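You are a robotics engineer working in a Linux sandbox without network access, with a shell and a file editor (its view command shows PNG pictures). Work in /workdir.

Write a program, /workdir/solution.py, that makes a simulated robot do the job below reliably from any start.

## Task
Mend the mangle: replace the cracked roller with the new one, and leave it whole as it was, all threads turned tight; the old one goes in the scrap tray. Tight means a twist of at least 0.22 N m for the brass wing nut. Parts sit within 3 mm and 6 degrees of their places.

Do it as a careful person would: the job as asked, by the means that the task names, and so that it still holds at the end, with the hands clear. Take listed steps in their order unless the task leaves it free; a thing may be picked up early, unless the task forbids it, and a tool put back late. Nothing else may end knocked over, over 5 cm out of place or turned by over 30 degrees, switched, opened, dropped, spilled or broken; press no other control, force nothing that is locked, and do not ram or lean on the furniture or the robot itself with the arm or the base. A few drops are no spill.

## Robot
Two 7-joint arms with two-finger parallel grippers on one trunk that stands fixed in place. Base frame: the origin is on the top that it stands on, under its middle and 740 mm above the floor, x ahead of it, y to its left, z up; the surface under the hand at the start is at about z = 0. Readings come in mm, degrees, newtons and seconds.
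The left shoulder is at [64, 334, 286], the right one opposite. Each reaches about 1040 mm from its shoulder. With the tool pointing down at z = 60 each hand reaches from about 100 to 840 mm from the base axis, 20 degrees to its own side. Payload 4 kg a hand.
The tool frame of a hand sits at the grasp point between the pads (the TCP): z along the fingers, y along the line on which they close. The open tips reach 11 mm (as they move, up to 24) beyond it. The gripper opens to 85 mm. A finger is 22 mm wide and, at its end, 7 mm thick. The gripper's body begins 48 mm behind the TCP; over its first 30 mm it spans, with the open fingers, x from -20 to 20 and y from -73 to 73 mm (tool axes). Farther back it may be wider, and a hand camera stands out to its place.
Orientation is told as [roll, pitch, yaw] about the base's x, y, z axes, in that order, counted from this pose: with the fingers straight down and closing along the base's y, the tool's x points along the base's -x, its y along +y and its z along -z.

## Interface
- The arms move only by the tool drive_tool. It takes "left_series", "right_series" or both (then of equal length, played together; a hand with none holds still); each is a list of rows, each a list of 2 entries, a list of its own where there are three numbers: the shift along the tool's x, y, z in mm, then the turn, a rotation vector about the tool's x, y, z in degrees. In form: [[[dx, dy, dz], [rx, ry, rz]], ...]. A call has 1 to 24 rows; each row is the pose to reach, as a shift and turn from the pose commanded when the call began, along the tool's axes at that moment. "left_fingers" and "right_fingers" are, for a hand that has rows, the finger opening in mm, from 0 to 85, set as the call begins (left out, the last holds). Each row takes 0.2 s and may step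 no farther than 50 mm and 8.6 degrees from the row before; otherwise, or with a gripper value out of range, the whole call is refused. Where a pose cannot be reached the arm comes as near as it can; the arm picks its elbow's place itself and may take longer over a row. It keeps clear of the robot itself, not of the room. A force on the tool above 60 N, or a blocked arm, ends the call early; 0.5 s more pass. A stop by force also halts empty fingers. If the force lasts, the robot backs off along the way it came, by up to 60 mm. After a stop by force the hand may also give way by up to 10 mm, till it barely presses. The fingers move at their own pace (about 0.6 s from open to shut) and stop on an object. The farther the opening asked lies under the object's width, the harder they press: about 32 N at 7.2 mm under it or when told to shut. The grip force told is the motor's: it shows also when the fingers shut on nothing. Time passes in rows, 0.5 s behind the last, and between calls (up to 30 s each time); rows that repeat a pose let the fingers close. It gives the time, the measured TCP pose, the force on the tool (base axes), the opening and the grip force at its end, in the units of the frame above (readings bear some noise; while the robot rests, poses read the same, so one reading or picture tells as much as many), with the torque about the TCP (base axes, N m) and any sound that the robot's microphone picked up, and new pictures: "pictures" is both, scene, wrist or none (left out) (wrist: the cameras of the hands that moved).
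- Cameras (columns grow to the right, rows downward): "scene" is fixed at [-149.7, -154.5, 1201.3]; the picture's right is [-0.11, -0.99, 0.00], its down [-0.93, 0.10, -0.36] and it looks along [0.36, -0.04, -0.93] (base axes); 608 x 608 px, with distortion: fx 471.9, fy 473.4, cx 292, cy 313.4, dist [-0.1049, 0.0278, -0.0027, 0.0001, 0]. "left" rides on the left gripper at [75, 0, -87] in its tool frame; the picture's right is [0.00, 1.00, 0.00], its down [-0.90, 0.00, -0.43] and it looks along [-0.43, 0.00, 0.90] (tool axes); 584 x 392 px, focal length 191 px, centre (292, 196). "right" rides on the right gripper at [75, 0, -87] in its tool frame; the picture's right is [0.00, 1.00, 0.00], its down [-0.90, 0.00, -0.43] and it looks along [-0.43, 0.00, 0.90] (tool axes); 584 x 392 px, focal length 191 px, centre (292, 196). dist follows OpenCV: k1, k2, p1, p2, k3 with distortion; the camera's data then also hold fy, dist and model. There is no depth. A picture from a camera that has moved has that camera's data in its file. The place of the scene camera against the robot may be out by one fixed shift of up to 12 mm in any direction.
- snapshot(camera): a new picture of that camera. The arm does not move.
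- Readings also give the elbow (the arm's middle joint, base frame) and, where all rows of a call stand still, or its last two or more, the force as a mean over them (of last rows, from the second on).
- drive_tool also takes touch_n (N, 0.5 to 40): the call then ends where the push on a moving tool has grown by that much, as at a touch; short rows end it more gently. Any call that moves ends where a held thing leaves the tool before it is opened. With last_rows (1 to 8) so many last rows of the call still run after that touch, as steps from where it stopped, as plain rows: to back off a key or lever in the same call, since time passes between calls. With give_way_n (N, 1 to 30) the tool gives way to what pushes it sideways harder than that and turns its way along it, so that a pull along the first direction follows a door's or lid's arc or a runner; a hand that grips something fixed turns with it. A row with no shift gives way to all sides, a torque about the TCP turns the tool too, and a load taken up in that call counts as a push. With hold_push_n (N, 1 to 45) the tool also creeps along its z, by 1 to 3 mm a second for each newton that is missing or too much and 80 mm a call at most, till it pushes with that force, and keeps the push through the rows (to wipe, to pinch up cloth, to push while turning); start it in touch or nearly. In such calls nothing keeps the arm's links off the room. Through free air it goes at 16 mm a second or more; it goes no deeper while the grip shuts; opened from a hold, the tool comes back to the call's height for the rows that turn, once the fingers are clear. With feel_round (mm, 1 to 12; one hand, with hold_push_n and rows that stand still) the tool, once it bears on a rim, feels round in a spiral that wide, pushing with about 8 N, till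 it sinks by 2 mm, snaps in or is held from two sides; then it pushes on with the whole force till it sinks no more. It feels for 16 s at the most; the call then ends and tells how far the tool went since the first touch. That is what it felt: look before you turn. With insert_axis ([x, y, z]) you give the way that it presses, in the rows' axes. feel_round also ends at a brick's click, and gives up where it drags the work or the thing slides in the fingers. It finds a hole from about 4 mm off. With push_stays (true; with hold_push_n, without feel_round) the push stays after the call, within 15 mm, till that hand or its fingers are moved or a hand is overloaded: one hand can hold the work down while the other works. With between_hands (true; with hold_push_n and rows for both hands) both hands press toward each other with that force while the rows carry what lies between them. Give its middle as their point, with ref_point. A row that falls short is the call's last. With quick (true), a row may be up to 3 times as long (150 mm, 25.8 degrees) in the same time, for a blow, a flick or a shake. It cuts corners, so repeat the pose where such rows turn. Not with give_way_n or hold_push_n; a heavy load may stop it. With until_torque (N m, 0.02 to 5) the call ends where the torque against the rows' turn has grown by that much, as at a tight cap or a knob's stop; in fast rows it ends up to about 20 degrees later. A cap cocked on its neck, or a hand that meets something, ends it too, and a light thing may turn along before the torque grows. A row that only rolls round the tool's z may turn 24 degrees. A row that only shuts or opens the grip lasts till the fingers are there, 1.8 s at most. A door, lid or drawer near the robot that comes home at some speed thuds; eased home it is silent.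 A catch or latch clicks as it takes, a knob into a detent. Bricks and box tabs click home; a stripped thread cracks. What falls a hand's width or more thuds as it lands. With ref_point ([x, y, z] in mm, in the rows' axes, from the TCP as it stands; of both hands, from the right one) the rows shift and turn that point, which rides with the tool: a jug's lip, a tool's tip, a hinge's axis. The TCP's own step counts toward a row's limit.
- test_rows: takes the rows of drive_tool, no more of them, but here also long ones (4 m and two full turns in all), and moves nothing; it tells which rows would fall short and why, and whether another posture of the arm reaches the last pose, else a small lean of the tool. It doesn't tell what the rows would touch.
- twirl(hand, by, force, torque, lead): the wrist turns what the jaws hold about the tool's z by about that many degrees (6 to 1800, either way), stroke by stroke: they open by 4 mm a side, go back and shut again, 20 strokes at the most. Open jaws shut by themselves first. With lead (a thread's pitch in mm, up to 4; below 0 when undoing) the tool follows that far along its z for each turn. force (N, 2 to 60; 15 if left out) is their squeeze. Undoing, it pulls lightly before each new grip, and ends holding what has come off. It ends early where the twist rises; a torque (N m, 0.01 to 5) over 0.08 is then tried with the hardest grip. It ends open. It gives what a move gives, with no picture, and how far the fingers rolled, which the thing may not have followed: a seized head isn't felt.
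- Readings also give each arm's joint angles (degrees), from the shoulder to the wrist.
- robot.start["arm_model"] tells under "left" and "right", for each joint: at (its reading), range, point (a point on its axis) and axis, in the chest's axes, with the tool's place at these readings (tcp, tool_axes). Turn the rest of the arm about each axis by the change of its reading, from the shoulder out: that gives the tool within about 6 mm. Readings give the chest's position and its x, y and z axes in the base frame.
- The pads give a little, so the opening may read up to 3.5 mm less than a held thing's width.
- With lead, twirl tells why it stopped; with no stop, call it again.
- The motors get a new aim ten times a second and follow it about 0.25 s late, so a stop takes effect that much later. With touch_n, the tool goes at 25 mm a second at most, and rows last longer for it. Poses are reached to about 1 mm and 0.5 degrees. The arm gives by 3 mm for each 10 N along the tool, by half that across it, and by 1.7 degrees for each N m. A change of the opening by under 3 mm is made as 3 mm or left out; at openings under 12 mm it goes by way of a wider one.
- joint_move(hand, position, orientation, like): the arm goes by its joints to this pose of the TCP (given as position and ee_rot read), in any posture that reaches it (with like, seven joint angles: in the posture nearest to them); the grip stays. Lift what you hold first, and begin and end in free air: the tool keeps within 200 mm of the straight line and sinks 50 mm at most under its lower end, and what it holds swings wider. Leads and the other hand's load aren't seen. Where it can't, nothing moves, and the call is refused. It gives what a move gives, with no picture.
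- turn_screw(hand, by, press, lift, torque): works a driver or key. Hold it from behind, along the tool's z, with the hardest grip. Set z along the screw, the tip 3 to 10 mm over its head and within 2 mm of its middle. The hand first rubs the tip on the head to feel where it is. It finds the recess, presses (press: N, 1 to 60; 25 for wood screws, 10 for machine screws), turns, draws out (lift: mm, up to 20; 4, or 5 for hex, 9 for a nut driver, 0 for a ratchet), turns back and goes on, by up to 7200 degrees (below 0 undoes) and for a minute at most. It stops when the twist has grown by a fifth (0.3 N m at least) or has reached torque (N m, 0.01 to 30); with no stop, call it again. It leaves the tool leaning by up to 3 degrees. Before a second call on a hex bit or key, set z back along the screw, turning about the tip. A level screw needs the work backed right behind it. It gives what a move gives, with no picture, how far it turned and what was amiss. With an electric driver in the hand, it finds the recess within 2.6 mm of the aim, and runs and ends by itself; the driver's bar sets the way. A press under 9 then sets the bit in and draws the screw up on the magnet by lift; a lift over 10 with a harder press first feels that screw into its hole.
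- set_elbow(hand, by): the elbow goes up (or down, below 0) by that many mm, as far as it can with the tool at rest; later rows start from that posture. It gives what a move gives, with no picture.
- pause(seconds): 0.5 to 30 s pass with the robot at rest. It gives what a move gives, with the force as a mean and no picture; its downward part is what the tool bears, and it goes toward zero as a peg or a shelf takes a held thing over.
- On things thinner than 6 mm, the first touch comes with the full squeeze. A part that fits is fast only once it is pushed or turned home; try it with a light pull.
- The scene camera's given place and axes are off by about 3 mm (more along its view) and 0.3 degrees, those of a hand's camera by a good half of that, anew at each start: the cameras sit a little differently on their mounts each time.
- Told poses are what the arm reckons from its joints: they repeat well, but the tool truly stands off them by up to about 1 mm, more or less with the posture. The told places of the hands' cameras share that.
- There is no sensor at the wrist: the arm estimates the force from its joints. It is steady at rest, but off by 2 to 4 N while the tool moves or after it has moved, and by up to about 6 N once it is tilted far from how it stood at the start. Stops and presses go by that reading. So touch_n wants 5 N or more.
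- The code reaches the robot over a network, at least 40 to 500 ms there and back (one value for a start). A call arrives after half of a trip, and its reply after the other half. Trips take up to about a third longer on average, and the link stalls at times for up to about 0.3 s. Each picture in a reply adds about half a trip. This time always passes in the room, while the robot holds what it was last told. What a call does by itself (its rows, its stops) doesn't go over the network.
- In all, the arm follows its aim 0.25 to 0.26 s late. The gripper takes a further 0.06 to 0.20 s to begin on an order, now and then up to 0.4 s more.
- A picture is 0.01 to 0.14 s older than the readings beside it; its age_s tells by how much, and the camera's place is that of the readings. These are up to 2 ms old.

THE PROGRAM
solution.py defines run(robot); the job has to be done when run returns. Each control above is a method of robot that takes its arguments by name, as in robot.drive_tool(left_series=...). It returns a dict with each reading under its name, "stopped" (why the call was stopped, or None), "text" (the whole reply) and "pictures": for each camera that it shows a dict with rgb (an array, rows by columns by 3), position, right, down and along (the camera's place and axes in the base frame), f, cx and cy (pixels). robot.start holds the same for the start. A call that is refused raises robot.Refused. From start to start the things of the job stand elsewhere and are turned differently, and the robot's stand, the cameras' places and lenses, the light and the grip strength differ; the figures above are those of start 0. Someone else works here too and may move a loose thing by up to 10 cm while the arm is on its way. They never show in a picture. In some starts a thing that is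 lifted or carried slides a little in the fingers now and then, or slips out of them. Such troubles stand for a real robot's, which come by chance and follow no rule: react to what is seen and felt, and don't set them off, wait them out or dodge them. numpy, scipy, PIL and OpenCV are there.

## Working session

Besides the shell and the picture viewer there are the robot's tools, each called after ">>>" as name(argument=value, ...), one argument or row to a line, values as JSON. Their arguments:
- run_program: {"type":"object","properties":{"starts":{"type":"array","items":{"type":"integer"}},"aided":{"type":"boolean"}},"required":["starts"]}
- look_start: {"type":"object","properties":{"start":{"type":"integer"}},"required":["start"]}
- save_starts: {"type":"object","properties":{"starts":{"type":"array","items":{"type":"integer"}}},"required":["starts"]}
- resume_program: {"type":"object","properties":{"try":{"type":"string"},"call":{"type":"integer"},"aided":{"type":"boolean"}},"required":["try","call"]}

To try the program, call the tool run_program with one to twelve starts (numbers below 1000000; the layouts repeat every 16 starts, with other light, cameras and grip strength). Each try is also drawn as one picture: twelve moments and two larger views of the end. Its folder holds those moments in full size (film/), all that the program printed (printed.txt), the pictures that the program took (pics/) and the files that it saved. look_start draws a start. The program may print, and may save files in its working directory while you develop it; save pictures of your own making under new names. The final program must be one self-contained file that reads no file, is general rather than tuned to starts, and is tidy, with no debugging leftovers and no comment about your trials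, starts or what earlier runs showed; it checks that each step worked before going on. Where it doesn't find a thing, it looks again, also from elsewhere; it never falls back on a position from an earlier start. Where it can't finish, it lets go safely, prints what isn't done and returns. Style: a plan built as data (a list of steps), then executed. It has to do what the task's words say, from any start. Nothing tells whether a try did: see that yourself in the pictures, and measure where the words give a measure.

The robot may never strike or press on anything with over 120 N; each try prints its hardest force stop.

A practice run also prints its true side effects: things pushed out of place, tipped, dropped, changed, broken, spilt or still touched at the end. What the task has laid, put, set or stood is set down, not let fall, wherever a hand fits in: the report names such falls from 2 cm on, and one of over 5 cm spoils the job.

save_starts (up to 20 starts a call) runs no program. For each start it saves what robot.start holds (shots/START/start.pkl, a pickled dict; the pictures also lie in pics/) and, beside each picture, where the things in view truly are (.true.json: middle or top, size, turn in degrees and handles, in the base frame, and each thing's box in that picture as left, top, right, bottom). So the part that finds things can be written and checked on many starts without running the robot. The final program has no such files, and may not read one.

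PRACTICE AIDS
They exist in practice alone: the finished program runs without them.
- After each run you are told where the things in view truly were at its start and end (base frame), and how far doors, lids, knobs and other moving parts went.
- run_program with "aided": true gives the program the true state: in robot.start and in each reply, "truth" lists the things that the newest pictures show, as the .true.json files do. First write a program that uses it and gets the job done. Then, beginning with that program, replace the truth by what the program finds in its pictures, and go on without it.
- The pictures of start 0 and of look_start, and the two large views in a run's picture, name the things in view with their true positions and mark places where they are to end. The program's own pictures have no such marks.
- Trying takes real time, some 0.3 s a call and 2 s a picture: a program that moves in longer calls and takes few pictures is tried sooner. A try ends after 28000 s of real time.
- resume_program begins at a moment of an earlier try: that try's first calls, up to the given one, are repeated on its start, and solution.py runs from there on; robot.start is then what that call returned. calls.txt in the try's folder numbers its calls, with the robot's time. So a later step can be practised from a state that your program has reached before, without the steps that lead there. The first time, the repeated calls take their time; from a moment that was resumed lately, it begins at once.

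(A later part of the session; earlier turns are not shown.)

View /workdir/dev/a.png

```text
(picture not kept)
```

View /workdir/dev/b.png

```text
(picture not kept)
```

```bash
cd /workdir; ls; ls src dev runs; cat src/a_geometry.py
```

```text
dev
pics
runs
shots
solution.py
src
start0
dev:
a.png
b.png
base.py
e1.py
e2.py
e3.py
e4.py
e5.py
e6.py
e7.py
lib.py
mont.py
q.py
scenes0.png
scenes1.png
scenes2.png
scenes3.png
truths.py

runs:
002_start0
003_start4
004_start4
005_start4
006_start4
007_start4
008_start4
009_start4
010_start0
010_start10
010_start13
010_start14
010_start20
010_start6

src:
a_geometry.py
b_models.py
c_vision.py
"""Mend the mangle: take it apart, exchange the cracked roller and build it up again.

Every part is a small solid model. Its pose is found by fitting the model's edges to the hand
cameras' pictures, and each grip is chosen by testing the hand's model against everything known.
Lengths are in mm, angles in degrees, and poses are 4 x 4 matrices in the base frame.
"""
import functools
import itertools
from collections import namedtuple
from dataclasses import dataclass, field

import cv2
import numpy as np
from scipy import ndimage
from scipy.spatial import ConvexHull
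from scipy.spatial.transform import Rotation

cv2.setNumThreads(1)

# ---------------------------------------------------------------- poses

X, Y, Z = np.eye(3)
HERE = np.eye(4)


def shift(*offset):
    pose = np.eye(4)
    pose[:3, 3] = np.ravel(offset)
    return pose


def turn(axis, degrees=1.0):
    pose = np.eye(4)
    pose[:3, :3] = cv2.Rodrigues(np.radians(degrees) * np.asarray(axis, float))[0]
    return pose


def turned_in_place(pose, rotation):
    return shift(pose[:3, 3]) @ rotation @ shift(-pose[:3, 3]) @ pose


def from_axes(y_axis, z_axis, origin):
    pose = shift(origin)
    pose[:3, :3] = np.column_stack([np.cross(y_axis, z_axis), y_axis, z_axis])
    return pose


def inverse(pose):
    return np.linalg.inv(pose)


def apply(pose, points):
    return np.asarray(points) @ pose[:3, :3].T + pose[:3, 3]


def norm(vectors):
    return np.linalg.norm(vectors, axis=-1)


def unit(vectors):
    return vectors / np.maximum(norm(vectors), 1e-9)[..., None]


def angle(a, b):
    return np.degrees(np.arccos(np.clip(unit(a) @ unit(b), -1, 1)))


def swing(a, b):
    """The rotation vector of the shortest turn from one direction to another."""
    axis = np.cross(a, b)
    if norm(axis) < 1e-6:
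        axis = np.cross(a, X if abs(a[0]) < 0.9 else Y)
    return unit(axis) * angle(a, b)


def heading(vector):
    return np.degrees(np.arctan2(vector[1], vector[0]))


def wrap(degrees):
    return (degrees + 180) % 360 - 180


def rotation_vector(pose):
    return Rotation.from_matrix(pose[:3, :3]).as_rotvec(degrees=True)


def apart(a, b):
    """The distance and the angle between two poses."""
    return norm(a[:3, 3] - b[:3, 3]), norm(rotation_vector(inverse(a) @ b))


def ramp(values, zero, one):
    return np.clip((values - zero) / (one - zero), 0, 1)


def grid(*ranges):
    return np.stack(np.meshgrid(*ranges, indexing="ij"), -1)


# ---------------------------------------------------------------- solid models

def box(xs, ys, zs):
    return np.array(list(itertools.product(xs, ys, zs)), float)


def circle(centre, axis, radius, sides):
    spokes = np.linspace(0, 2 * np.pi, sides, endpoint=False)
    flat = radius * np.column_stack([np.cos(spokes), np.sin(spokes), 0 * spokes])
    return apply(shift(centre) @ turn(swing(Z, np.asarray(axis, float))), flat)


def rod(start, end, radius, sides=24):
    axis = np.subtract(end, start)
    return np.vstack([circle(start, axis, radius, sides), circle(end, axis, radius, sides)])


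def rim(centre, normal, radius):
    """The mouth of a hole, as a line drawn on a face."""
    points = circle(centre, normal, radius * 1.01, 20)
    return np.vstack([points, points[:1]]), normal


class Shape:
    """A union of convex solids, each given by its corners, with lines drawn on its faces."""

    def __init__(self, solids, lines=(), spacing=8.0):
        self.hulls = [ConvexHull(corners) for corners in solids]
        self.lines, self.spacing = lines, spacing
        self.corners = np.vstack(solids)
        self.planes = [np.unique(hull.equations.round(5) + 0.0, axis=0) for hull in self.hulls]
        self.lows = np.array([corners.min(0) for corners in solids])
        self.highs = np.array([corners.max(0) for corners in solids])
        self.centre = (self.corners.min(0) + self.corners.max(0)) / 2
        self.radius = norm(self.corners - self.centre).max()

    def edges(self):
        """Points on the edges: place, direction, and the normals of the two faces that meet there."""
        pieces = [(a, b, normal, normal) for line, normal in self.lines for a, b in zip(line, line[1:])]
        for hull in self.hulls:
            for face, neighbours in enumerate(hull.neighbors):
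                for opposite, other in enumerate(neighbours):
                    normals = hull.equations[[face, other], :3]
                    if other > face and normals[0] @ normals[1] < 0.9999:
                        pieces.append((*hull.points[np.delete(hull.simplices[face], opposite)], *normals))
        samples = []
        for a, b, first, second in pieces:
            along = np.subtract(b, a, dtype=float)
            count = max(1, round(norm(along) / self.spacing))
            samples += [(a + along * (i + 0.5) / count, unit(along), first, second) for i in range(count)]
        samples = np.array(samples)
        outside = samples[:, 0] + 0.3 * unit(samples[:, 2] + samples[:, 3])
        return samples[self.distance(outside) > 0].transpose(1, 0, 2)

    def skin(self):
        """Points spread over the whole surface, the corners among them."""
        spread = []
        for hull in self.hulls:
            for a, b, c in hull.points[hull.simplices]:
                steps = np.linspace(0, 1, int(max(norm(b - a), norm(c - a)) / self.spacing) + 2)
                weights = grid(steps, steps).reshape(-1, 2)
                spread.append(a + weights[weights.sum(1) < 1.001] @ [b - a, c - a])
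        spread = np.vstack(spread)
        _, thinned = np.unique(np.floor(spread / self.spacing), axis=0, return_index=True)
        return np.vstack([self.corners, spread[thinned]])

    def distance(self, points, far=30.0):
        """How far points lie outside the shape (negative inside), counted up to `far`."""
        least = np.full(len(points), far)
        for planes, low, high in zip(self.planes, self.lows, self.highs):
            near = np.flatnonzero(((points > low - far) & (points < high + far)).all(1))
            if len(near):
                least[near] = np.minimum(least[near], (points[near] @ planes[:, :3].T + planes[:, 3]).max(1))
        return least

    def first_hit(self, eye, rays):
        """How far each unit ray from the eye runs before it meets the shape."""
        first = np.full(len(rays), np.inf)
        middles = (self.lows + self.highs) / 2 - eye
        beyond = norm(middles) ** 2 - norm(self.highs - self.lows) ** 2 / 4
        aimed = (rays @ middles.T > np.sqrt(np.maximum(beyond, 0))) | (beyond < 0)
        for solid in np.flatnonzero(aimed.any(0)):
            which, planes = np.flatnonzero(aimed[:, solid]), self.planes[solid]
            slope = rays[which] @ planes[:, :3].T + 1e-12
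            run = -(planes[:, :3] @ eye + planes[:, 3]) / slope
            enter, leave = np.where(slope < 0, run, 0).max(1), np.where(slope > 0, run, np.inf).min(1)
            first[which] = np.minimum(first[which], np.where(enter < leave, enter, np.inf))
        return first


Body = namedtuple("Body", "shape pose colour", defaults=[None])


def distance(bodies, points, far=30.0):
    least = np.full(len(points), far)
    middle = points.mean(0)
    spread = norm(points - middle).max() + far
    for shape, pose, _ in bodies:
        if norm(apply(pose, shape.centre) - middle) < spread + shape.radius:
            least = np.minimum(least, shape.distance(apply(inverse(pose), points), far))
    return least


def first_hit(bodies, eye, rays):
    first = np.full(len(rays), np.inf)
    for shape, pose, _ in bodies:
        first = np.minimum(first, shape.first_hit((eye - pose[:3, 3]) @ pose[:3, :3], rays @ pose[:3, :3]))
    return first
```

```bash
cd /workdir; cat src/b_models.py; cat src/c_vision.py; cat dev/lib.py
```

```text
# ---------------------------------------------------------------- the robot's body

FINGERS_DOWN = np.diag([-1.0, 1.0, -1.0, 1.0])
CAMERA_IN_TOOL = np.array([75.0, 0.0, -87.0])
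UPPER_ARM, FOREARM, WRIST_TO_TCP = 421.0, 314.0, 309.0
PAD_LENGTH, PAD_THICKNESS = 37.5, 6.5

ARM_BASE = Shape([rod((0, 0, 0), (0, 0, 235), 48, 12), rod((0, 0, 235), (0, 0, 335), 66, 12)])
ARM_LINKS = [Shape([rod((0, 0, -45), (0, 0, length + 45), 58, 8)]) for length in (UPPER_ARM, FOREARM)]
MAST = Shape([rod((0, 0, 0), (0, 0, 75), 48, 12), box((-95, 65), (-32, 32), (70, 105)),
              rod((0, 0, 100), (-150, 0, 690), 26, 8), rod((-150, 0, 690), (-150, 0, 900), 30, 8),
              box((-175, -75), (-70, 70), (820, 950))])


def fingertip(opening):
    """How far the fingertips reach beyond the TCP."""
    return np.interp(opening, [0, 16, 32, 45, 60, 72, 85], [24.1, 24.1, 23.1, 21.5, 18.6, 15.3, 10.7])


@functools.cache
def pads(opening):
    tip = fingertip(opening)
    return Shape([box((-11, 11), side * (opening / 2 + np.array([0, PAD_THICKNESS])), (tip - PAD_LENGTH, tip))
                  for side in (1, -1)], spacing=3.0)


@functools.cache
def hand(opening):
    """The gripper with its camera and the wrist, in the tool frame."""
    tip, gap = fingertip(opening), opening / 2
    knee, knee_z = np.interp(opening, [0, 56], [63, 69]), np.interp(opening, [0, 85], [-64, -88])
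    solids = [np.vstack([box((-19, 19), (-30, 30), [-48]), box((-36, 36), (-36, 36), (-80, -135))]),
              rod((0, 0, -135), (0, 0, -WRIST_TO_TCP - 40), 46, 12),
              box((40, 82), (-46, 46), (-175, -140)), box((62, 100), (-16, 16), (-125, -95))]
    for side in ([1, 1, 1], [1, -1, 1]):
        joint = box((-14, 14), (gap + 2, gap + 32), [tip - 50])
        solids += [side * box((-11, 11), (gap, gap + 7), (tip - PAD_LENGTH, tip)),
                   side * box((-8, 8), (gap + 7, gap + 13), (tip - 40, tip - 8)),
                   side * np.vstack([joint, box((-13, 13), (gap + 2, gap + 15), [tip - 37])]),
                   side * np.vstack([joint, box((-19, 19), (8, knee), (knee_z - 7, knee_z))])]
    return Shape(solids, spacing=9.0)


# ---------------------------------------------------------------- the mangle

STUD_X, STUD_TOP = 141.0, 206.0
ROLLER_Z, BLOCK_Z, SPRING_Z, BAR_Z, NUT_Z = 125.5, 126.0, 148.0, 178.0, 194.0
THREAD_START, PITCH = 201.6, 1.25

FRAME = Shape([box((-165, 165), (-50, 50), (0, 8)), box((106, 155), (-30, 30), (8, 126)),
               box((-155, -106), (-30, 30), (8, 126))], spacing=5.0)
CROSS_BEAM = Shape([box((-106, 106), (-20, 20), (8, 40))])
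LOWER_ROLLER = Shape([rod((-102, 0, 80), (102, 0, 80), 22.5, 36)], spacing=5.0)
CRANK = Shape([rod((-155, 0, 80), (-180, 0, 80), 22, 12), box((-182, -165), (-12, 12), (12, 80)),
               rod((-180, 0, 25), (-250, 0, 25), 15, 12)])
STUD = Shape([np.vstack([rod((0, 0, BLOCK_Z), (0, 0, STUD_TOP - 2), 4), circle((0, 0, STUD_TOP), Z, 3, 24)])],
             spacing=3.0)

WING = [(7, 2), (12, 3), (20.5, 13), (19.5, 19.5), (15, 21), (7, 10)]
NUT = Shape([rod((0, 0, 0), (0, 0, 10), 8)]
            + [np.array([(side * x, y, z) for x, z in WING for y in (-1.8, 1.8)]) for side in (1, -1)],
            [rim((0, 0, 10), Z, 4.2), rim((0, 0, 0), -Z, 4.2)], spacing=2.0)
SPRING = Shape([rod((0, 0, -15), (0, 0, 15), 10.5)],
               [rim((0, 0, 15), Z, 5.5), rim((0, 0, -15), -Z, 5.5)], spacing=2.5)
BLOCK = Shape([box((-35, 14), (-16, 16), (0, 22))],
              [rim((0, 0, 22), Z, 5.5), rim((0, 0, 0), -Z, 5.5),
               ([(-35, -8, 0), (-35, -8, 7), (-35, 8, 7), (-35, 8, 0)], -X),
               ([(-35, -8, 0), (-14, -8, 0), (-14, 8, 0), (-35, 8, 0)], -Z)], spacing=3.0)
BAR = Shape([box((-160, 160), (-17, 17), (-8, 8))],
            [rim((x, 0, 8 * up), up * Z, 5.5) for x in (STUD_X, -STUD_X) for up in (1, -1)], spacing=4.0)
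ROLLER = Shape([rod((-102, 0, 0), (102, 0, 0), 22.5, 36), rod((-124, 0, 0), (124, 0, 0), 6)], spacing=4.0)
TRAY = Shape([box((-150, 150), (-50, 50), (0, 4))]
             + [box((-150, 150), (side * 47, side * 50), (0, 28)) for side in (1, -1)]
             + [box((side * 147, side * 150), (-50, 50), (0, 28)) for side in (1, -1)])
ROLLER_REST = Shape([box((-75, 75), (-70, 70), (0, 5))])


# ---------------------------------------------------------------- pictures

class View:
    """One picture, its camera, and the parts of the robot that may hide things in it."""

    def __init__(self, picture, robot_bodies, eye_error=0.0):
        self.rgb = np.asarray(picture["rgb"], np.uint8)
        self.eye = np.asarray(picture["position"], float) + eye_error
        self.axes = np.array([picture["right"], picture["down"], picture["along"]], float)
        self.focal = np.array([picture["f"], picture.get("fy") or picture["f"]], float)
        self.middle = np.array([picture["cx"], picture["cy"]], float) - 0.5
        self.distortion = picture.get("dist")
        self.robot_bodies = robot_bodies
        self.masks = {}

    def project(self, points):
        """The pixels of points, and which of them lie in the picture."""
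        local = (points - self.eye) @ self.axes.T
        flat = local[..., :2] / np.maximum(local[..., 2:], 1.0)
        inside = local[..., 2] > 10
        if self.distortion is not None:
            k1, k2, p1, p2, k3 = self.distortion
            r2 = (flat ** 2).sum(-1, keepdims=True)
            inside &= r2[..., 0] < 1.3
            flat = (flat * (1 + r2 * (k1 + r2 * (k2 + r2 * k3))) + [p2, p1] * (r2 + 2 * flat ** 2)
                    + [p1, p2] * (2 * flat.prod(-1, keepdims=True)))
        pixels = flat * self.focal + self.middle
        size = np.array(self.rgb.shape[1::-1])
        return pixels, inside & ((pixels > 2) & (pixels < size - 3)).all(-1)

    def sees(self, points, bodies):
        """Which points lie in the picture and are hidden neither by the bodies nor by the robot."""
        rays = points - self.eye
        return self.project(points)[1] & (first_hit(bodies + self.robot_bodies, self.eye, unit(rays)) > norm(rays))

    def tones(self):
        """The logarithm of the colours, counted from the grey of the bench."""
        tones = np.log(cv2.GaussianBlur(self.rgb.astype(np.float32), (0, 0), 0.6) + 10)
        greys = tones[:len(tones) * 2 // 3:4, ::4].reshape(-1, 3)
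        greys = greys[np.argsort(np.ptp(greys, axis=1) + 3 * (greys[:, 1] < 4.1))[:len(greys) // 2]]
        paler = greys[np.ptp(greys, axis=1) < np.ptp(greys[0]) + 0.35]
        return tones - np.median(paler, axis=0)

    def mask(self, colour):
        """For each pixel, from 0 to 1, how much it looks like that colour."""
        if colour not in self.masks:
            self.masks[colour] = COLOURS[colour](*cv2.split(self.tones)).astype(np.float32)
        return self.masks[colour]

    def shows(self, colour, points):
        return sample(self.mask(colour), self.project(points)[0])


def stands_out(tone):
    """By how much narrow things are lighter than what lies around them."""
    return cv2.morphologyEx(cv2.blur(tone, (3, 3)), cv2.MORPH_TOPHAT, np.ones((91, 91), np.uint8))


def plain(tone):
    return ramp(cv2.morphologyEx(cv2.blur(tone, (3, 3)), cv2.MORPH_GRADIENT, np.ones((5, 5), np.uint8)), 0.22, 0.14)


COLOURS = {
    "yellow": lambda r, g, b: ramp(g - b, 0.15, 0.4) * ramp(r - g, -0.1, 0.02) * ramp(r - g, 0.75, 0.6),
    "green": lambda r, g, b: ramp(g - r, 0.12, 0.35) * ramp(g - b, 0.0, 0.15),
    "red": lambda r, g, b: ramp(r - g, 0.35, 0.6) * ramp((g - b) - 0.3 * (r - g), 0.12, 0.02),
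    "black": lambda r, g, b: ramp(np.maximum(r, g), -0.5, -0.9) * ramp(g - r, 0.3, 0.15) * ramp(r - b, 0.45, 0.25),
    "white": lambda r, g, b: ramp(stands_out(r), 0.08, 0.22) * ramp(r, -0.05, 0.15) * ramp(r - b, 0.4, 0.25),
    "bench": lambda r, g, b: ramp(abs(r - g) + abs(g - b), 0.25, 0.15) * ramp(abs(r + 0.3), 0.7, 0.58) * plain(g),
}


def sample(image, pixels):
    flat = pixels.reshape(-1, 1, 2).astype(np.float32)
    values = [cv2.remap(image, flat[i:i + 30000], None, cv2.INTER_LINEAR, borderMode=cv2.BORDER_REPLICATE)
              for i in range(0, len(flat), 30000)]
    return np.concatenate(values or [[]]).reshape(pixels.shape[:-1] + image.shape[2:])


# ---------------------------------------------------------------- fitting a model to pictures

Fit = namedtuple("Fit", "pose support count")
SLIDING, LEVEL, PLACE_ONLY, FREE = [0, 1, 5], [0, 1, 2, 5], [0, 1, 2], [0, 1, 2, 3, 4, 5]


def visible_edges(view, bodies, others):
    """The bodies' edge points in sight: place, pixel, outward direction there, and whether on the outline."""
    found = []
    for shape, pose, _ in bodies:
        points, along, first, second = shape.edges @ pose[:3, :3].T
        points = points + pose[:3, 3]
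        to_eye = unit(view.eye - points)
        facing = np.array([(first * to_eye).sum(1), (second * to_eye).sum(1)])
        bend = (first * second).sum(1)
        outline = (facing.min(0) <= 0) & (facing.max(0) > 0)
        crease = (facing.min(0) > 0.12) & ((bend < 0.75) | (bend > 0.9999))
        found.append(np.column_stack([points, along, unit(first + second), outline])[outline | crease])
    found = np.vstack(found)
    found = found[view.sees(found[:, :3] + 0.4 * found[:, 6:9], bodies + others)]
    points, along, outward = found[:, :3], found[:, 3:6], found[:, 6:9]
    pixels, ahead, outside = view.project(np.stack([points, points + along, points + outward]))[0]
    normals = unit((ahead - pixels)[:, ::-1] * [1, -1])
    normals *= np.where(((outside - pixels) * normals).sum(1) < 0, -1, 1)[:, None]
    return points, pixels, normals, found[:, 9] > 0


def edge_peaks(view, pixels, normals, outline, colour, reach):
    """The four clearest edges on the line across each model edge: their offsets and strengths."""
    steps = np.arange(-reach - 1, reach + 1.01, 0.5)
    line = pixels[:, None] + steps[:, None] * normals[:, None]
    tones = sample(view.tones, line)
    change = tones[:, 2:] - tones[:, :-2]
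    brightness = change.mean(2)
    slope = np.hypot(brightness, 1.5 * norm(change - brightness[..., None]))
    before, here, after = slope[:, :-2], slope[:, 1:-1], slope[:, 2:]
    offsets = steps[2:-2] + 0.25 * (after - before) / np.maximum(2 * here - before - after, 1e-6)
    strength = np.where((here > before) & (here >= after), here ** 2 / (here ** 2 + 0.12 ** 2), 0)
    if colour:
        mask = np.pad(sample(view.mask(colour), line), ((0, 0), (2, 2)), "edge")
        strength *= np.where(outline[:, None], 0.6 + 0.4 * (mask[:, :-8] - mask[:, 8:]), 0.8)
    best = np.argsort(-strength, axis=1)[:, :4]
    return np.take_along_axis(offsets, best, 1).clip(-99, 99), np.take_along_axis(strength, best, 1)


def fit(bodies, pose, views, others, free, doubt, axes=HERE):
    """Move bodies, given in the frame `pose`, till their edges lie on those in the pictures.

    `free` lists which of the three shifts and three turns along `axes` may change, and `doubt` is
    about how many mm the pose may be out. Support is the share of the edges that were found.
    """
    size = max(norm(apply(body.pose, body.shape.centre)) + body.shape.radius for body in bodies)
    colour = bodies[0].colour if len(bodies) == 1 else None
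    basis = np.kron(np.diag([1, 1.5 / size]), axes[:3, :3])[:, free]
    moved, support, count = np.zeros(len(free)), 0.0, 0
    for blur in (doubt, doubt / 2, doubt / 5, 0):
        placed = [Body(body.shape, pose @ body.pose) for body in bodies]
        rows = []
        for view in views:
            points, pixels, normals, outline = visible_edges(view, placed, others)
            if len(points) < 8:
                continue
            pull = ((view.project(points + np.eye(3)[:, None] * 0.1)[0] - pixels) * normals).sum(2).T / 0.1
            width = np.clip(0.7 * blur * norm(pull), 0.7, 14)
            peaks = edge_peaks(view, pixels, normals, outline, colour, np.ceil(2 * width.max() + 1))
            rows.append((np.hstack([pull, np.cross(points - pose[:3, 3], pull)]) @ basis, width, *peaks))
        if not rows:
            return Fit(pose, 0.0, 0)
        slopes, width, offsets, strength = map(np.concatenate, zip(*rows))
        step = np.zeros(len(free))
        for narrowing in (1, 1, 0.8, 0.65, 0.5, 0.5):
            spread = np.maximum(width * narrowing, 0.7)[:, None]
            match = strength * np.exp(-0.5 * ((offsets - (slopes @ step)[:, None]) / spread) ** 2)
            weights = match * strength / (match.sum(1, keepdims=True) + 0.3) / spread ** 2
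            caution = 3 / doubt ** 2
            step = np.linalg.solve(slopes.T * weights.sum(1) @ slopes + caution * np.eye(len(free)),
                                   slopes.T @ (weights * offsets).sum(1) - caution * moved)
        moved += step
        motion = basis @ step
        pose = shift(motion[:3]) @ turned_in_place(pose, turn(np.degrees(motion[3:])))
        support, count = match.max(1).mean(), len(match)
    return Fit(pose, support, count)


import glob,pickle,sys,os,time
os.environ['OMP_NUM_THREADS']='1'; os.environ['OPENBLAS_NUM_THREADS']='1'
sys.path.insert(0,'/workdir/dev')
for _f in sorted(glob.glob('/workdir/src/*.py')): exec(compile(open(_f).read(),_f,'exec'))
from mont import mont
np.set_printoptions(precision=2,suppress=True,linewidth=200)
def lv(f,err=None):
    p=pickle.load(open(f if f.startswith('/') else '/workdir/runs/'+f+'.pkl','rb'))
    rb=[];T=None
    if 'tcp' in p:
        T=shift(p['tcp']); T[:3,:3]=p['R']; rb=[Body(hand(round(p['w'])),T)]
    v=View(p,rb,0.0 if err is None else T[:3,:3]@err); v.tool=T; v.w=p.get('w'); v.truth=p.get('truth'); return v
def overlay(v,bodies,others=(),s=3,crop=None,robot=True,g=0.8):
    im=cv2.resize((255*(v.rgb/255.)**g).astype(np.uint8),None,fx=s,fy=s,interpolation=cv2.INTER_CUBIC)
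    rb=v.robot_bodies
    if not robot: v.robot_bodies=[]
    _,px,_,out=visible_edges(v,list(bodies),list(others)); v.robot_bodies=rb
    for p,o in zip(px,out): cv2.circle(im,tuple(int(round(a*16)) for a in (p+0.5)*s-0.5),18,(255,0,255) if o else (0,255,255),-1,cv2.LINE_AA,4)
    if isinstance(crop,int):
        c=np.clip(np.round((px.min(0)+px.max(0))/2 if len(px) else v.middle).astype(int),crop,np.array(v.rgb.shape[1::-1])-crop); crop=(c[0]-crop,c[1]-crop,c[0]+crop,c[1]+crop)
    if crop: im=im[int(crop[1]*s):int(crop[3]*s),int(crop[0]*s):int(crop[2]*s)]
    return im
def ps(T): return f"{T[:3,3]} yaw {heading(T[:3,0]):.1f} tilt {angle(T[:3,2],Z):.1f}"
```

```bash
cd /workdir; cat dev/base.py dev/q.py dev/e7.py; cat dev/mont.py dev/truths.py
```

```text
import pickle
import numpy as np
import cv2
from scipy.spatial.transform import Rotation as Rot

DOWN = np.diag([-1.0, 1.0, -1.0])
def rot(roll=0, pitch=0, yaw=0):
    return Rot.from_euler('xyz', [roll, pitch, yaw], degrees=True).as_matrix() @ DOWN

class Bot:
    def __init__(s, robot):
        s.r = robot; s.last = robot.start; s.n = 0
    def pose(s, h):
        return np.array(s.last[h+'_position'], float), rot(*s.last[h+'_ee_rot'])
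    def call(s, name, **k):
        r = getattr(s.r, name)(**k)
        if 'left_position' in r or 'right_position' in r:
            s.last = {**s.last, **r}
        return r
    def show(s, h, tag=''):
        l = s.last
        print(tag, 't', l['clock'], 'p', l[h+'_position'], 'r', l[h+'_ee_rot'], 'F', l[h+'_wrist_force'], 'T', l[h+'_ft_torque'], 'w', l[h+'_grip_width'], 'g', l[h+'_grasp_force'], 'q', l[h+'_joint angles'], 'stop', l['stopped'])
    def move(s, h, p=None, R=None, step=40., ang=8., fingers=None, hold=0, **k):
        p0, R0 = s.pose(h)
        p = p0 if p is None else np.array(p, float)
        R = R0 if R is None else R
        for _ in range(6):
            p0, R0 = s.pose(h)
            d = R0.T @ (p - p0); w = Rot.from_matrix(R0.T @ R).as_rotvec(degrees=True)
            n = int(max(1, np.ceil(np.linalg.norm(d)/step), np.ceil(np.linalg.norm(w)/ang)))
            rows = [[(d*min(i,n)/n).tolist(), (w*min(i,n)/n).tolist()] for i in range(1, n+hold+1)]
            a = {h+'_series': rows[:24]}
            if fingers is not None: a[h+'_fingers'] = fingers
            r = s.call('drive_tool', **a, **k)
            if r['stopped'] or n <= 24: break
        return r
    def snap(s, cam, name):
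        r = s.r.snapshot(camera=cam)
        p = dict(r['pictures'][cam])
        if cam != 'scene':
            p['tcp'], p['R'] = s.pose(cam); p['w'] = s.last[cam+'_grip_width']
        pickle.dump(p, open(f'{name}.pkl', 'wb'))
        return p
def cam_pose(target, dist, yaw, elev):
    """tool pose so that the camera looks at target from dist, heading yaw, elev = degrees below horizontal"""
    R = rot(0, -(90-25.5-elev), yaw)
    along = R @ np.array([-0.4305, 0, 0.9026])
    c = np.array(target, float) - along*dist
    return c - R @ np.array([75., 0, -87]), R
def tr(r, name):
    return [(t.get('centre'), t.get('yaw'), t.get('tilt'), t.get('foot_top_z')) for t in r.get('truth', []) if name in t['name']]

def rodr(a, t):
    K = np.array([[0,-a[2],a[1]],[a[2],0,-a[0]],[-a[1],a[0],0]])
    return np.eye(3)+np.sin(t)*K+(1-np.cos(t))*K@K
def split(R):
    """R = tilt * Rz(yaw) * DOWN"""
    z = R[:,2]; ax = np.cross([0,0,-1.], z); s = np.linalg.norm(ax)
    tv = ax/s*np.arctan2(s, -z[2]) if s>1e-9 else np.zeros(3)
    Y = Rot.from_rotvec(-tv).as_matrix() @ R @ DOWN
    return tv, np.degrees(np.arctan2(Y[1,0], Y[0,0]))
def wrap(a): return (a+180)%360-180
def go(s, h, p=None, R=None, step=40., ang=8., fingers=None, hold=0, test=False, **k):
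    p0, R0 = s.pose(h)
    p = p0 if p is None else np.array(p, float); R = R0 if R is None else R
    base = np.array([60, 330 if h=='left' else -330])
    az = lambda v: np.degrees(np.arctan2(v[1]-base[1], v[0]-base[0]))
    for _ in range(6):
        p0, R0 = s.pose(h)
        t0,y0 = split(R0); t1,y1 = split(R)
        q7 = s.last[h+'_joint angles'][6]*(1 if h=='right' else -1)
        dy = wrap(y1-y0); e = q7+dy-(az(p)-az(p0))
        if abs(e)>180: dy -= 360*np.sign(e)
        n = int(max(1, np.ceil(np.linalg.norm(p-p0)/step), np.ceil((abs(dy)+np.degrees(np.linalg.norm(t1-t0)))/ang)))
        if test: n=min(n,24)
        rows=[]
        for i in range(1, n+hold+1):
            f=min(i,n)/n
            Ri = Rot.from_rotvec(t0+(t1-t0)*f).as_matrix() @ rot(0,0,y0+dy*f)
            rows.append([(R0.T@(p-p0)*f).tolist(), Rot.from_matrix(R0.T@Ri).as_rotvec(degrees=True).tolist()])
        if test: return s.r.test_rows(**{h+'_series': rows})
        m = 24 if abs(dy)<170 else 20
        a = {h+'_series': rows[:m]}
        if fingers is not None: a[h+'_fingers'] = fingers
        r = s.call('drive_tool', **a, **k)
        if r['stopped'] or n <= m: break
    return r
Bot.go = go
def spin(s, h, deg, dz=0, per=12, **k):
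    n=int(np.ceil(abs(deg)/per))
    return s.call('drive_tool', **{h+'_series': [[[0,0,dz*i/n],[0,0,deg*i/n]] for i in range(1,n+1)]}, **k)
Bot.spin = spin
def still(s, h, n=3, fingers=None, **k):
    if fingers is not None: k[h+'_fingers']=fingers
    return s.call('drive_tool', **{h+'_series': [[[0,0,0],[0,0,0]]]*n}, **k)
Bot.still = still
def snapt(s, cam, name, *names):
    r = s.r.snapshot(camera=cam)
    p = dict(r['pictures'][cam]); p['truth']=r.get('truth')
    if cam != 'scene':
        p['tcp'], p['R'] = s.pose(cam); p['w'] = s.last[cam+'_grip_width']
    p['hands']={h:(s.pose(h), s.last[h+'_grip_width']) for h in ('left','right')}
    pickle.dump(p, open(f'{name}.pkl', 'wb'))
    for n in names: print('   truth', n, tr(r, n))
    return r
Bot.snap = snapt
def show(s, h, tag='', q=False):
    l = s.last
    print(tag, 't', l['clock'], 'p', l[h+'_position'], 'r', l[h+'_ee_rot'], 'F', l[h+'_wrist_force'], 'T', l[h+'_ft_torque'], 'w', l[h+'_grip_width'], 'g', l[h+'_grasp_force'], l[h+'_joint angles'] if q else '', (l['stopped'] or '')[:30]+'..'+(l['stopped'] or '')[45:80])
Bot.show = show
def extra(r):
    print('   >>', ' | '.join(l for l in r['text'].split('\n') if not l.startswith(('left_','right_','chest','clock','left joints','right joints'))))
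def near(r,name,p):
    L=[t for t in r['truth'] if name in t['name'] and 'centre' in t]
    return min(L,key=lambda t:np.linalg.norm(np.array(t['centre'][:2])-p[:2])) if L else None
def ts(t): return None if t is None else (t['centre'],t['yaw'],t['tilt'],t['foot_top_z'])
def down(b,h,d,step=1.5,n=6):
    k=min(24,int(np.ceil(d/step))); R=b.pose(h)[1]
    return b.call('drive_tool',**{h+'_series':[[(R.T@np.array([0,0,-d*i/k])).tolist(),[0,0,0]] for i in range(1,k+1)]},touch_n=n)
def look(b,h,tag,name):
    r=b.snap(h,tag); t=near(r,name,b.pose(h)[0]); b.show(h,tag); print('      ',name,ts(t)); return t
def unscrew(b,h,x,y,yaw0,tag):
    b.go(h,[x,y,280],rot(0,0,yaw0),fingers=52); look(b,h,tag+'_hov','nut')
    b.go(h,[x,y,228],rot(0,0,yaw0)); b.go(h,[x,y,220.5],rot(0,0,yaw0))
    for i in range(18):
        b.still(h,1,fingers=0)
        d=180 if i==0 else 160
        rows=[[[0,0,-0.625*k/8],[0,0,-d*k/8]] for k in range(1,9)]+[[[0,0,-3.6],[0,0,-d]]]*3
        z0=b.pose(h)[0][2]
        b.call('drive_tool',**{h+'_series':rows}); dz=b.pose(h)[0][2]-z0
        if i in(0,5) or i>10: b.show(h,f'turn {i} {dz:.1f}',1)
        if dz>2.2: break
        rows=[[[0,0,3],[0,0,0]]]*3+[[[0,0,3],[0,0,160*k/7]] for k in range(1,8)]
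        b.call('drive_tool',**{h+'_series':rows,h+'_fingers':52})
    b.go(h,[x,y,270]); look(b,h,tag+'_held','nut')
def park(b,h,x,y,ztcp,w,tag,name,R=None):
    b.go(h,[x,y,270],R); b.go(h,[x,y,ztcp+12],R); look(b,h,tag+'_low',name)
    down(b,h,24); b.show(h,'  set')
    b.still(h,1,fingers=w); look(b,h,tag+'_open',name)
    p,R=b.pose(h); b.go(h,p+[0,0,35]); b.go(h,p+[0,0,35]-R[:,0]*50); look(b,h,tag+'_left',name)
    b.go(h,[x,y,270])
def take(b,h,x,y,z,yaw,w,tag,name):
    R=rot(0,0,yaw)
    b.go(h,[x,y,270],R,fingers=w); b.go(h,np.array([x,y,240])-R[:,0]*50,R); look(b,h,tag+'_hov',name)
    b.go(h,[x,y,240],R); b.go(h,[x,y,z+8],R); b.go(h,[x,y,z],R)
    b.still(h,1,fingers=0); look(b,h,tag+'_grip',name)
    r=b.go(h,[x,y,275],R,step=10); look(b,h,tag+'_held',name)
def run(robot):
    b = Bot(robot); h='right'
    def ee(R): return Rot.from_matrix(R@DOWN).as_euler('xyz',degrees=True).tolist()
    b.go('left',[330,250,420],rot(0,0,-90)); b.show('left','',1)
    r=b.call('joint_move', hand=h, position=[330,-300,400], orientation=[0,0,180], like=[7,0,0,100,0,80,0]); b.show(h,'jm',1)
    b.snap(h,'over')
    X,Y=245,-250
    unscrew(b,h,X,Y+141,90,'n0'); park(b,h,345,-250,26,45,'n0','nut',rot(0,0,-90))
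    unscrew(b,h,X,Y-141,90,'n1'); park(b,h,345,-330,26,45,'n1','nut',rot(0,0,-90))
    take(b,h,X,Y,203,-90,60,'bar','bar'); park(b,h,490,-400,25,55,'bar','bar')
    take(b,h,X,Y+141,182,-90,50,'s0','spring'); park(b,h,345,-410,34,45,'s0','spring')
    take(b,h,X,Y-141,182,90,50,'s1','spring'); park(b,h,345,-490,34,45,'s1','spring')
    take(b,h,X,Y-133,155,90,55,'b1','block'); park(b,h,415,-400,29,55,'b1','block')
    take(b,h,X,Y+133,155,-90,55,'b0','block'); park(b,h,415,-280,29,55,'b0','block')
    take(b,h,X,Y,137,-90,70,'old','cracked'); park(b,h,170,-610,38,60,'old','cracked',rot(0,0,180))
    b.go(h,[X,Y+60,240],rot(0,0,-90)); b.snap(h,'empty0')
    b.go(h,[X,Y+50,160],rot(0,0,-90)); b.snap(h,'empty1')
    b.go(h,[X,Y-80,160],rot(0,0,-90),fingers=85); b.snap(h,'empty2')
    b.go(h,[X,Y-80,260],rot(0,0,-90))
    b.snap('scene','sc')
import sys,pickle,numpy as np,cv2
from PIL import Image, ImageDraw
def load(f):
    if f.endswith('.pkl'): return pickle.load(open(f,'rb'))['rgb']
    return np.array(Image.open(f).convert('RGB'))
def mont(ims,out,cols=2,scale=1.0,flip=False,crop=None,labels=None):
    L=[]
    for i,im in enumerate(ims):
        lab=labels[i] if labels else (im.split('/')[-1] if isinstance(im,str) else '')
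        if isinstance(im,str): im=load(im)
        if crop: im=im[crop[1]:crop[3],crop[0]:crop[2]]
        if flip: im=im[::-1,::-1]
        im=cv2.resize(np.ascontiguousarray(im),None,fx=scale,fy=scale,interpolation=cv2.INTER_CUBIC if scale>=1 else cv2.INTER_AREA)
        I=Image.fromarray(im); ImageDraw.Draw(I).text((3,3),lab,fill=(255,0,255)); L.append(I)
    w=max(i.width for i in L);h=max(i.height for i in L)
    W=Image.new('RGB',(w*min(cols,len(L)),h*((len(L)+cols-1)//cols)))
    for j,I in enumerate(L): W.paste(I,((j%cols)*w,(j//cols)*h))
    W.save(out)
if __name__=='__main__':
    import argparse
    a=argparse.ArgumentParser();a.add_argument('f',nargs='+');a.add_argument('-o',default='/workdir/dev/m.png');a.add_argument('-c',type=int,default=2);a.add_argument('-s',type=float,default=1);a.add_argument('--flip',action='store_true');a.add_argument('--crop')
    a=a.parse_args();mont(a.f,a.o,a.c,a.s,a.flip,[int(v) for v in a.crop.split(',')] if a.crop else None)
import json,pickle,sys
def truth(i):
    T={}
    for c in ['scene','right','left']:
        for t in json.load(open(f'/workdir/shots/{i}/pics/000_{c}.true.json'))['things']:
            k=(t['name'],tuple(t.get('centre',t.get('top'))))
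            T[k]=t
    return list(T.values())
if __name__=='__main__':
  for i in range(16):
    d=pickle.load(open(f'shots/{i}/start.pkl','rb'))
    print('==',i,'L',d['left_position'],'R',d['right_position'],'chest',d['chest position'],d['chest axes'][0],'cam',d['pictures']['scene']['position'])
    print('   '+' | '.join(f"{t['name'].replace('mangle ','')[:9]} {[int(v) for v in t.get('centre',t.get('top'))]} {t.get('yaw')}"+(f" {[int(v) for v in t['size']]}" if 'size' in t else '') for t in sorted(truth(i),key=lambda t:t['name'])))
```

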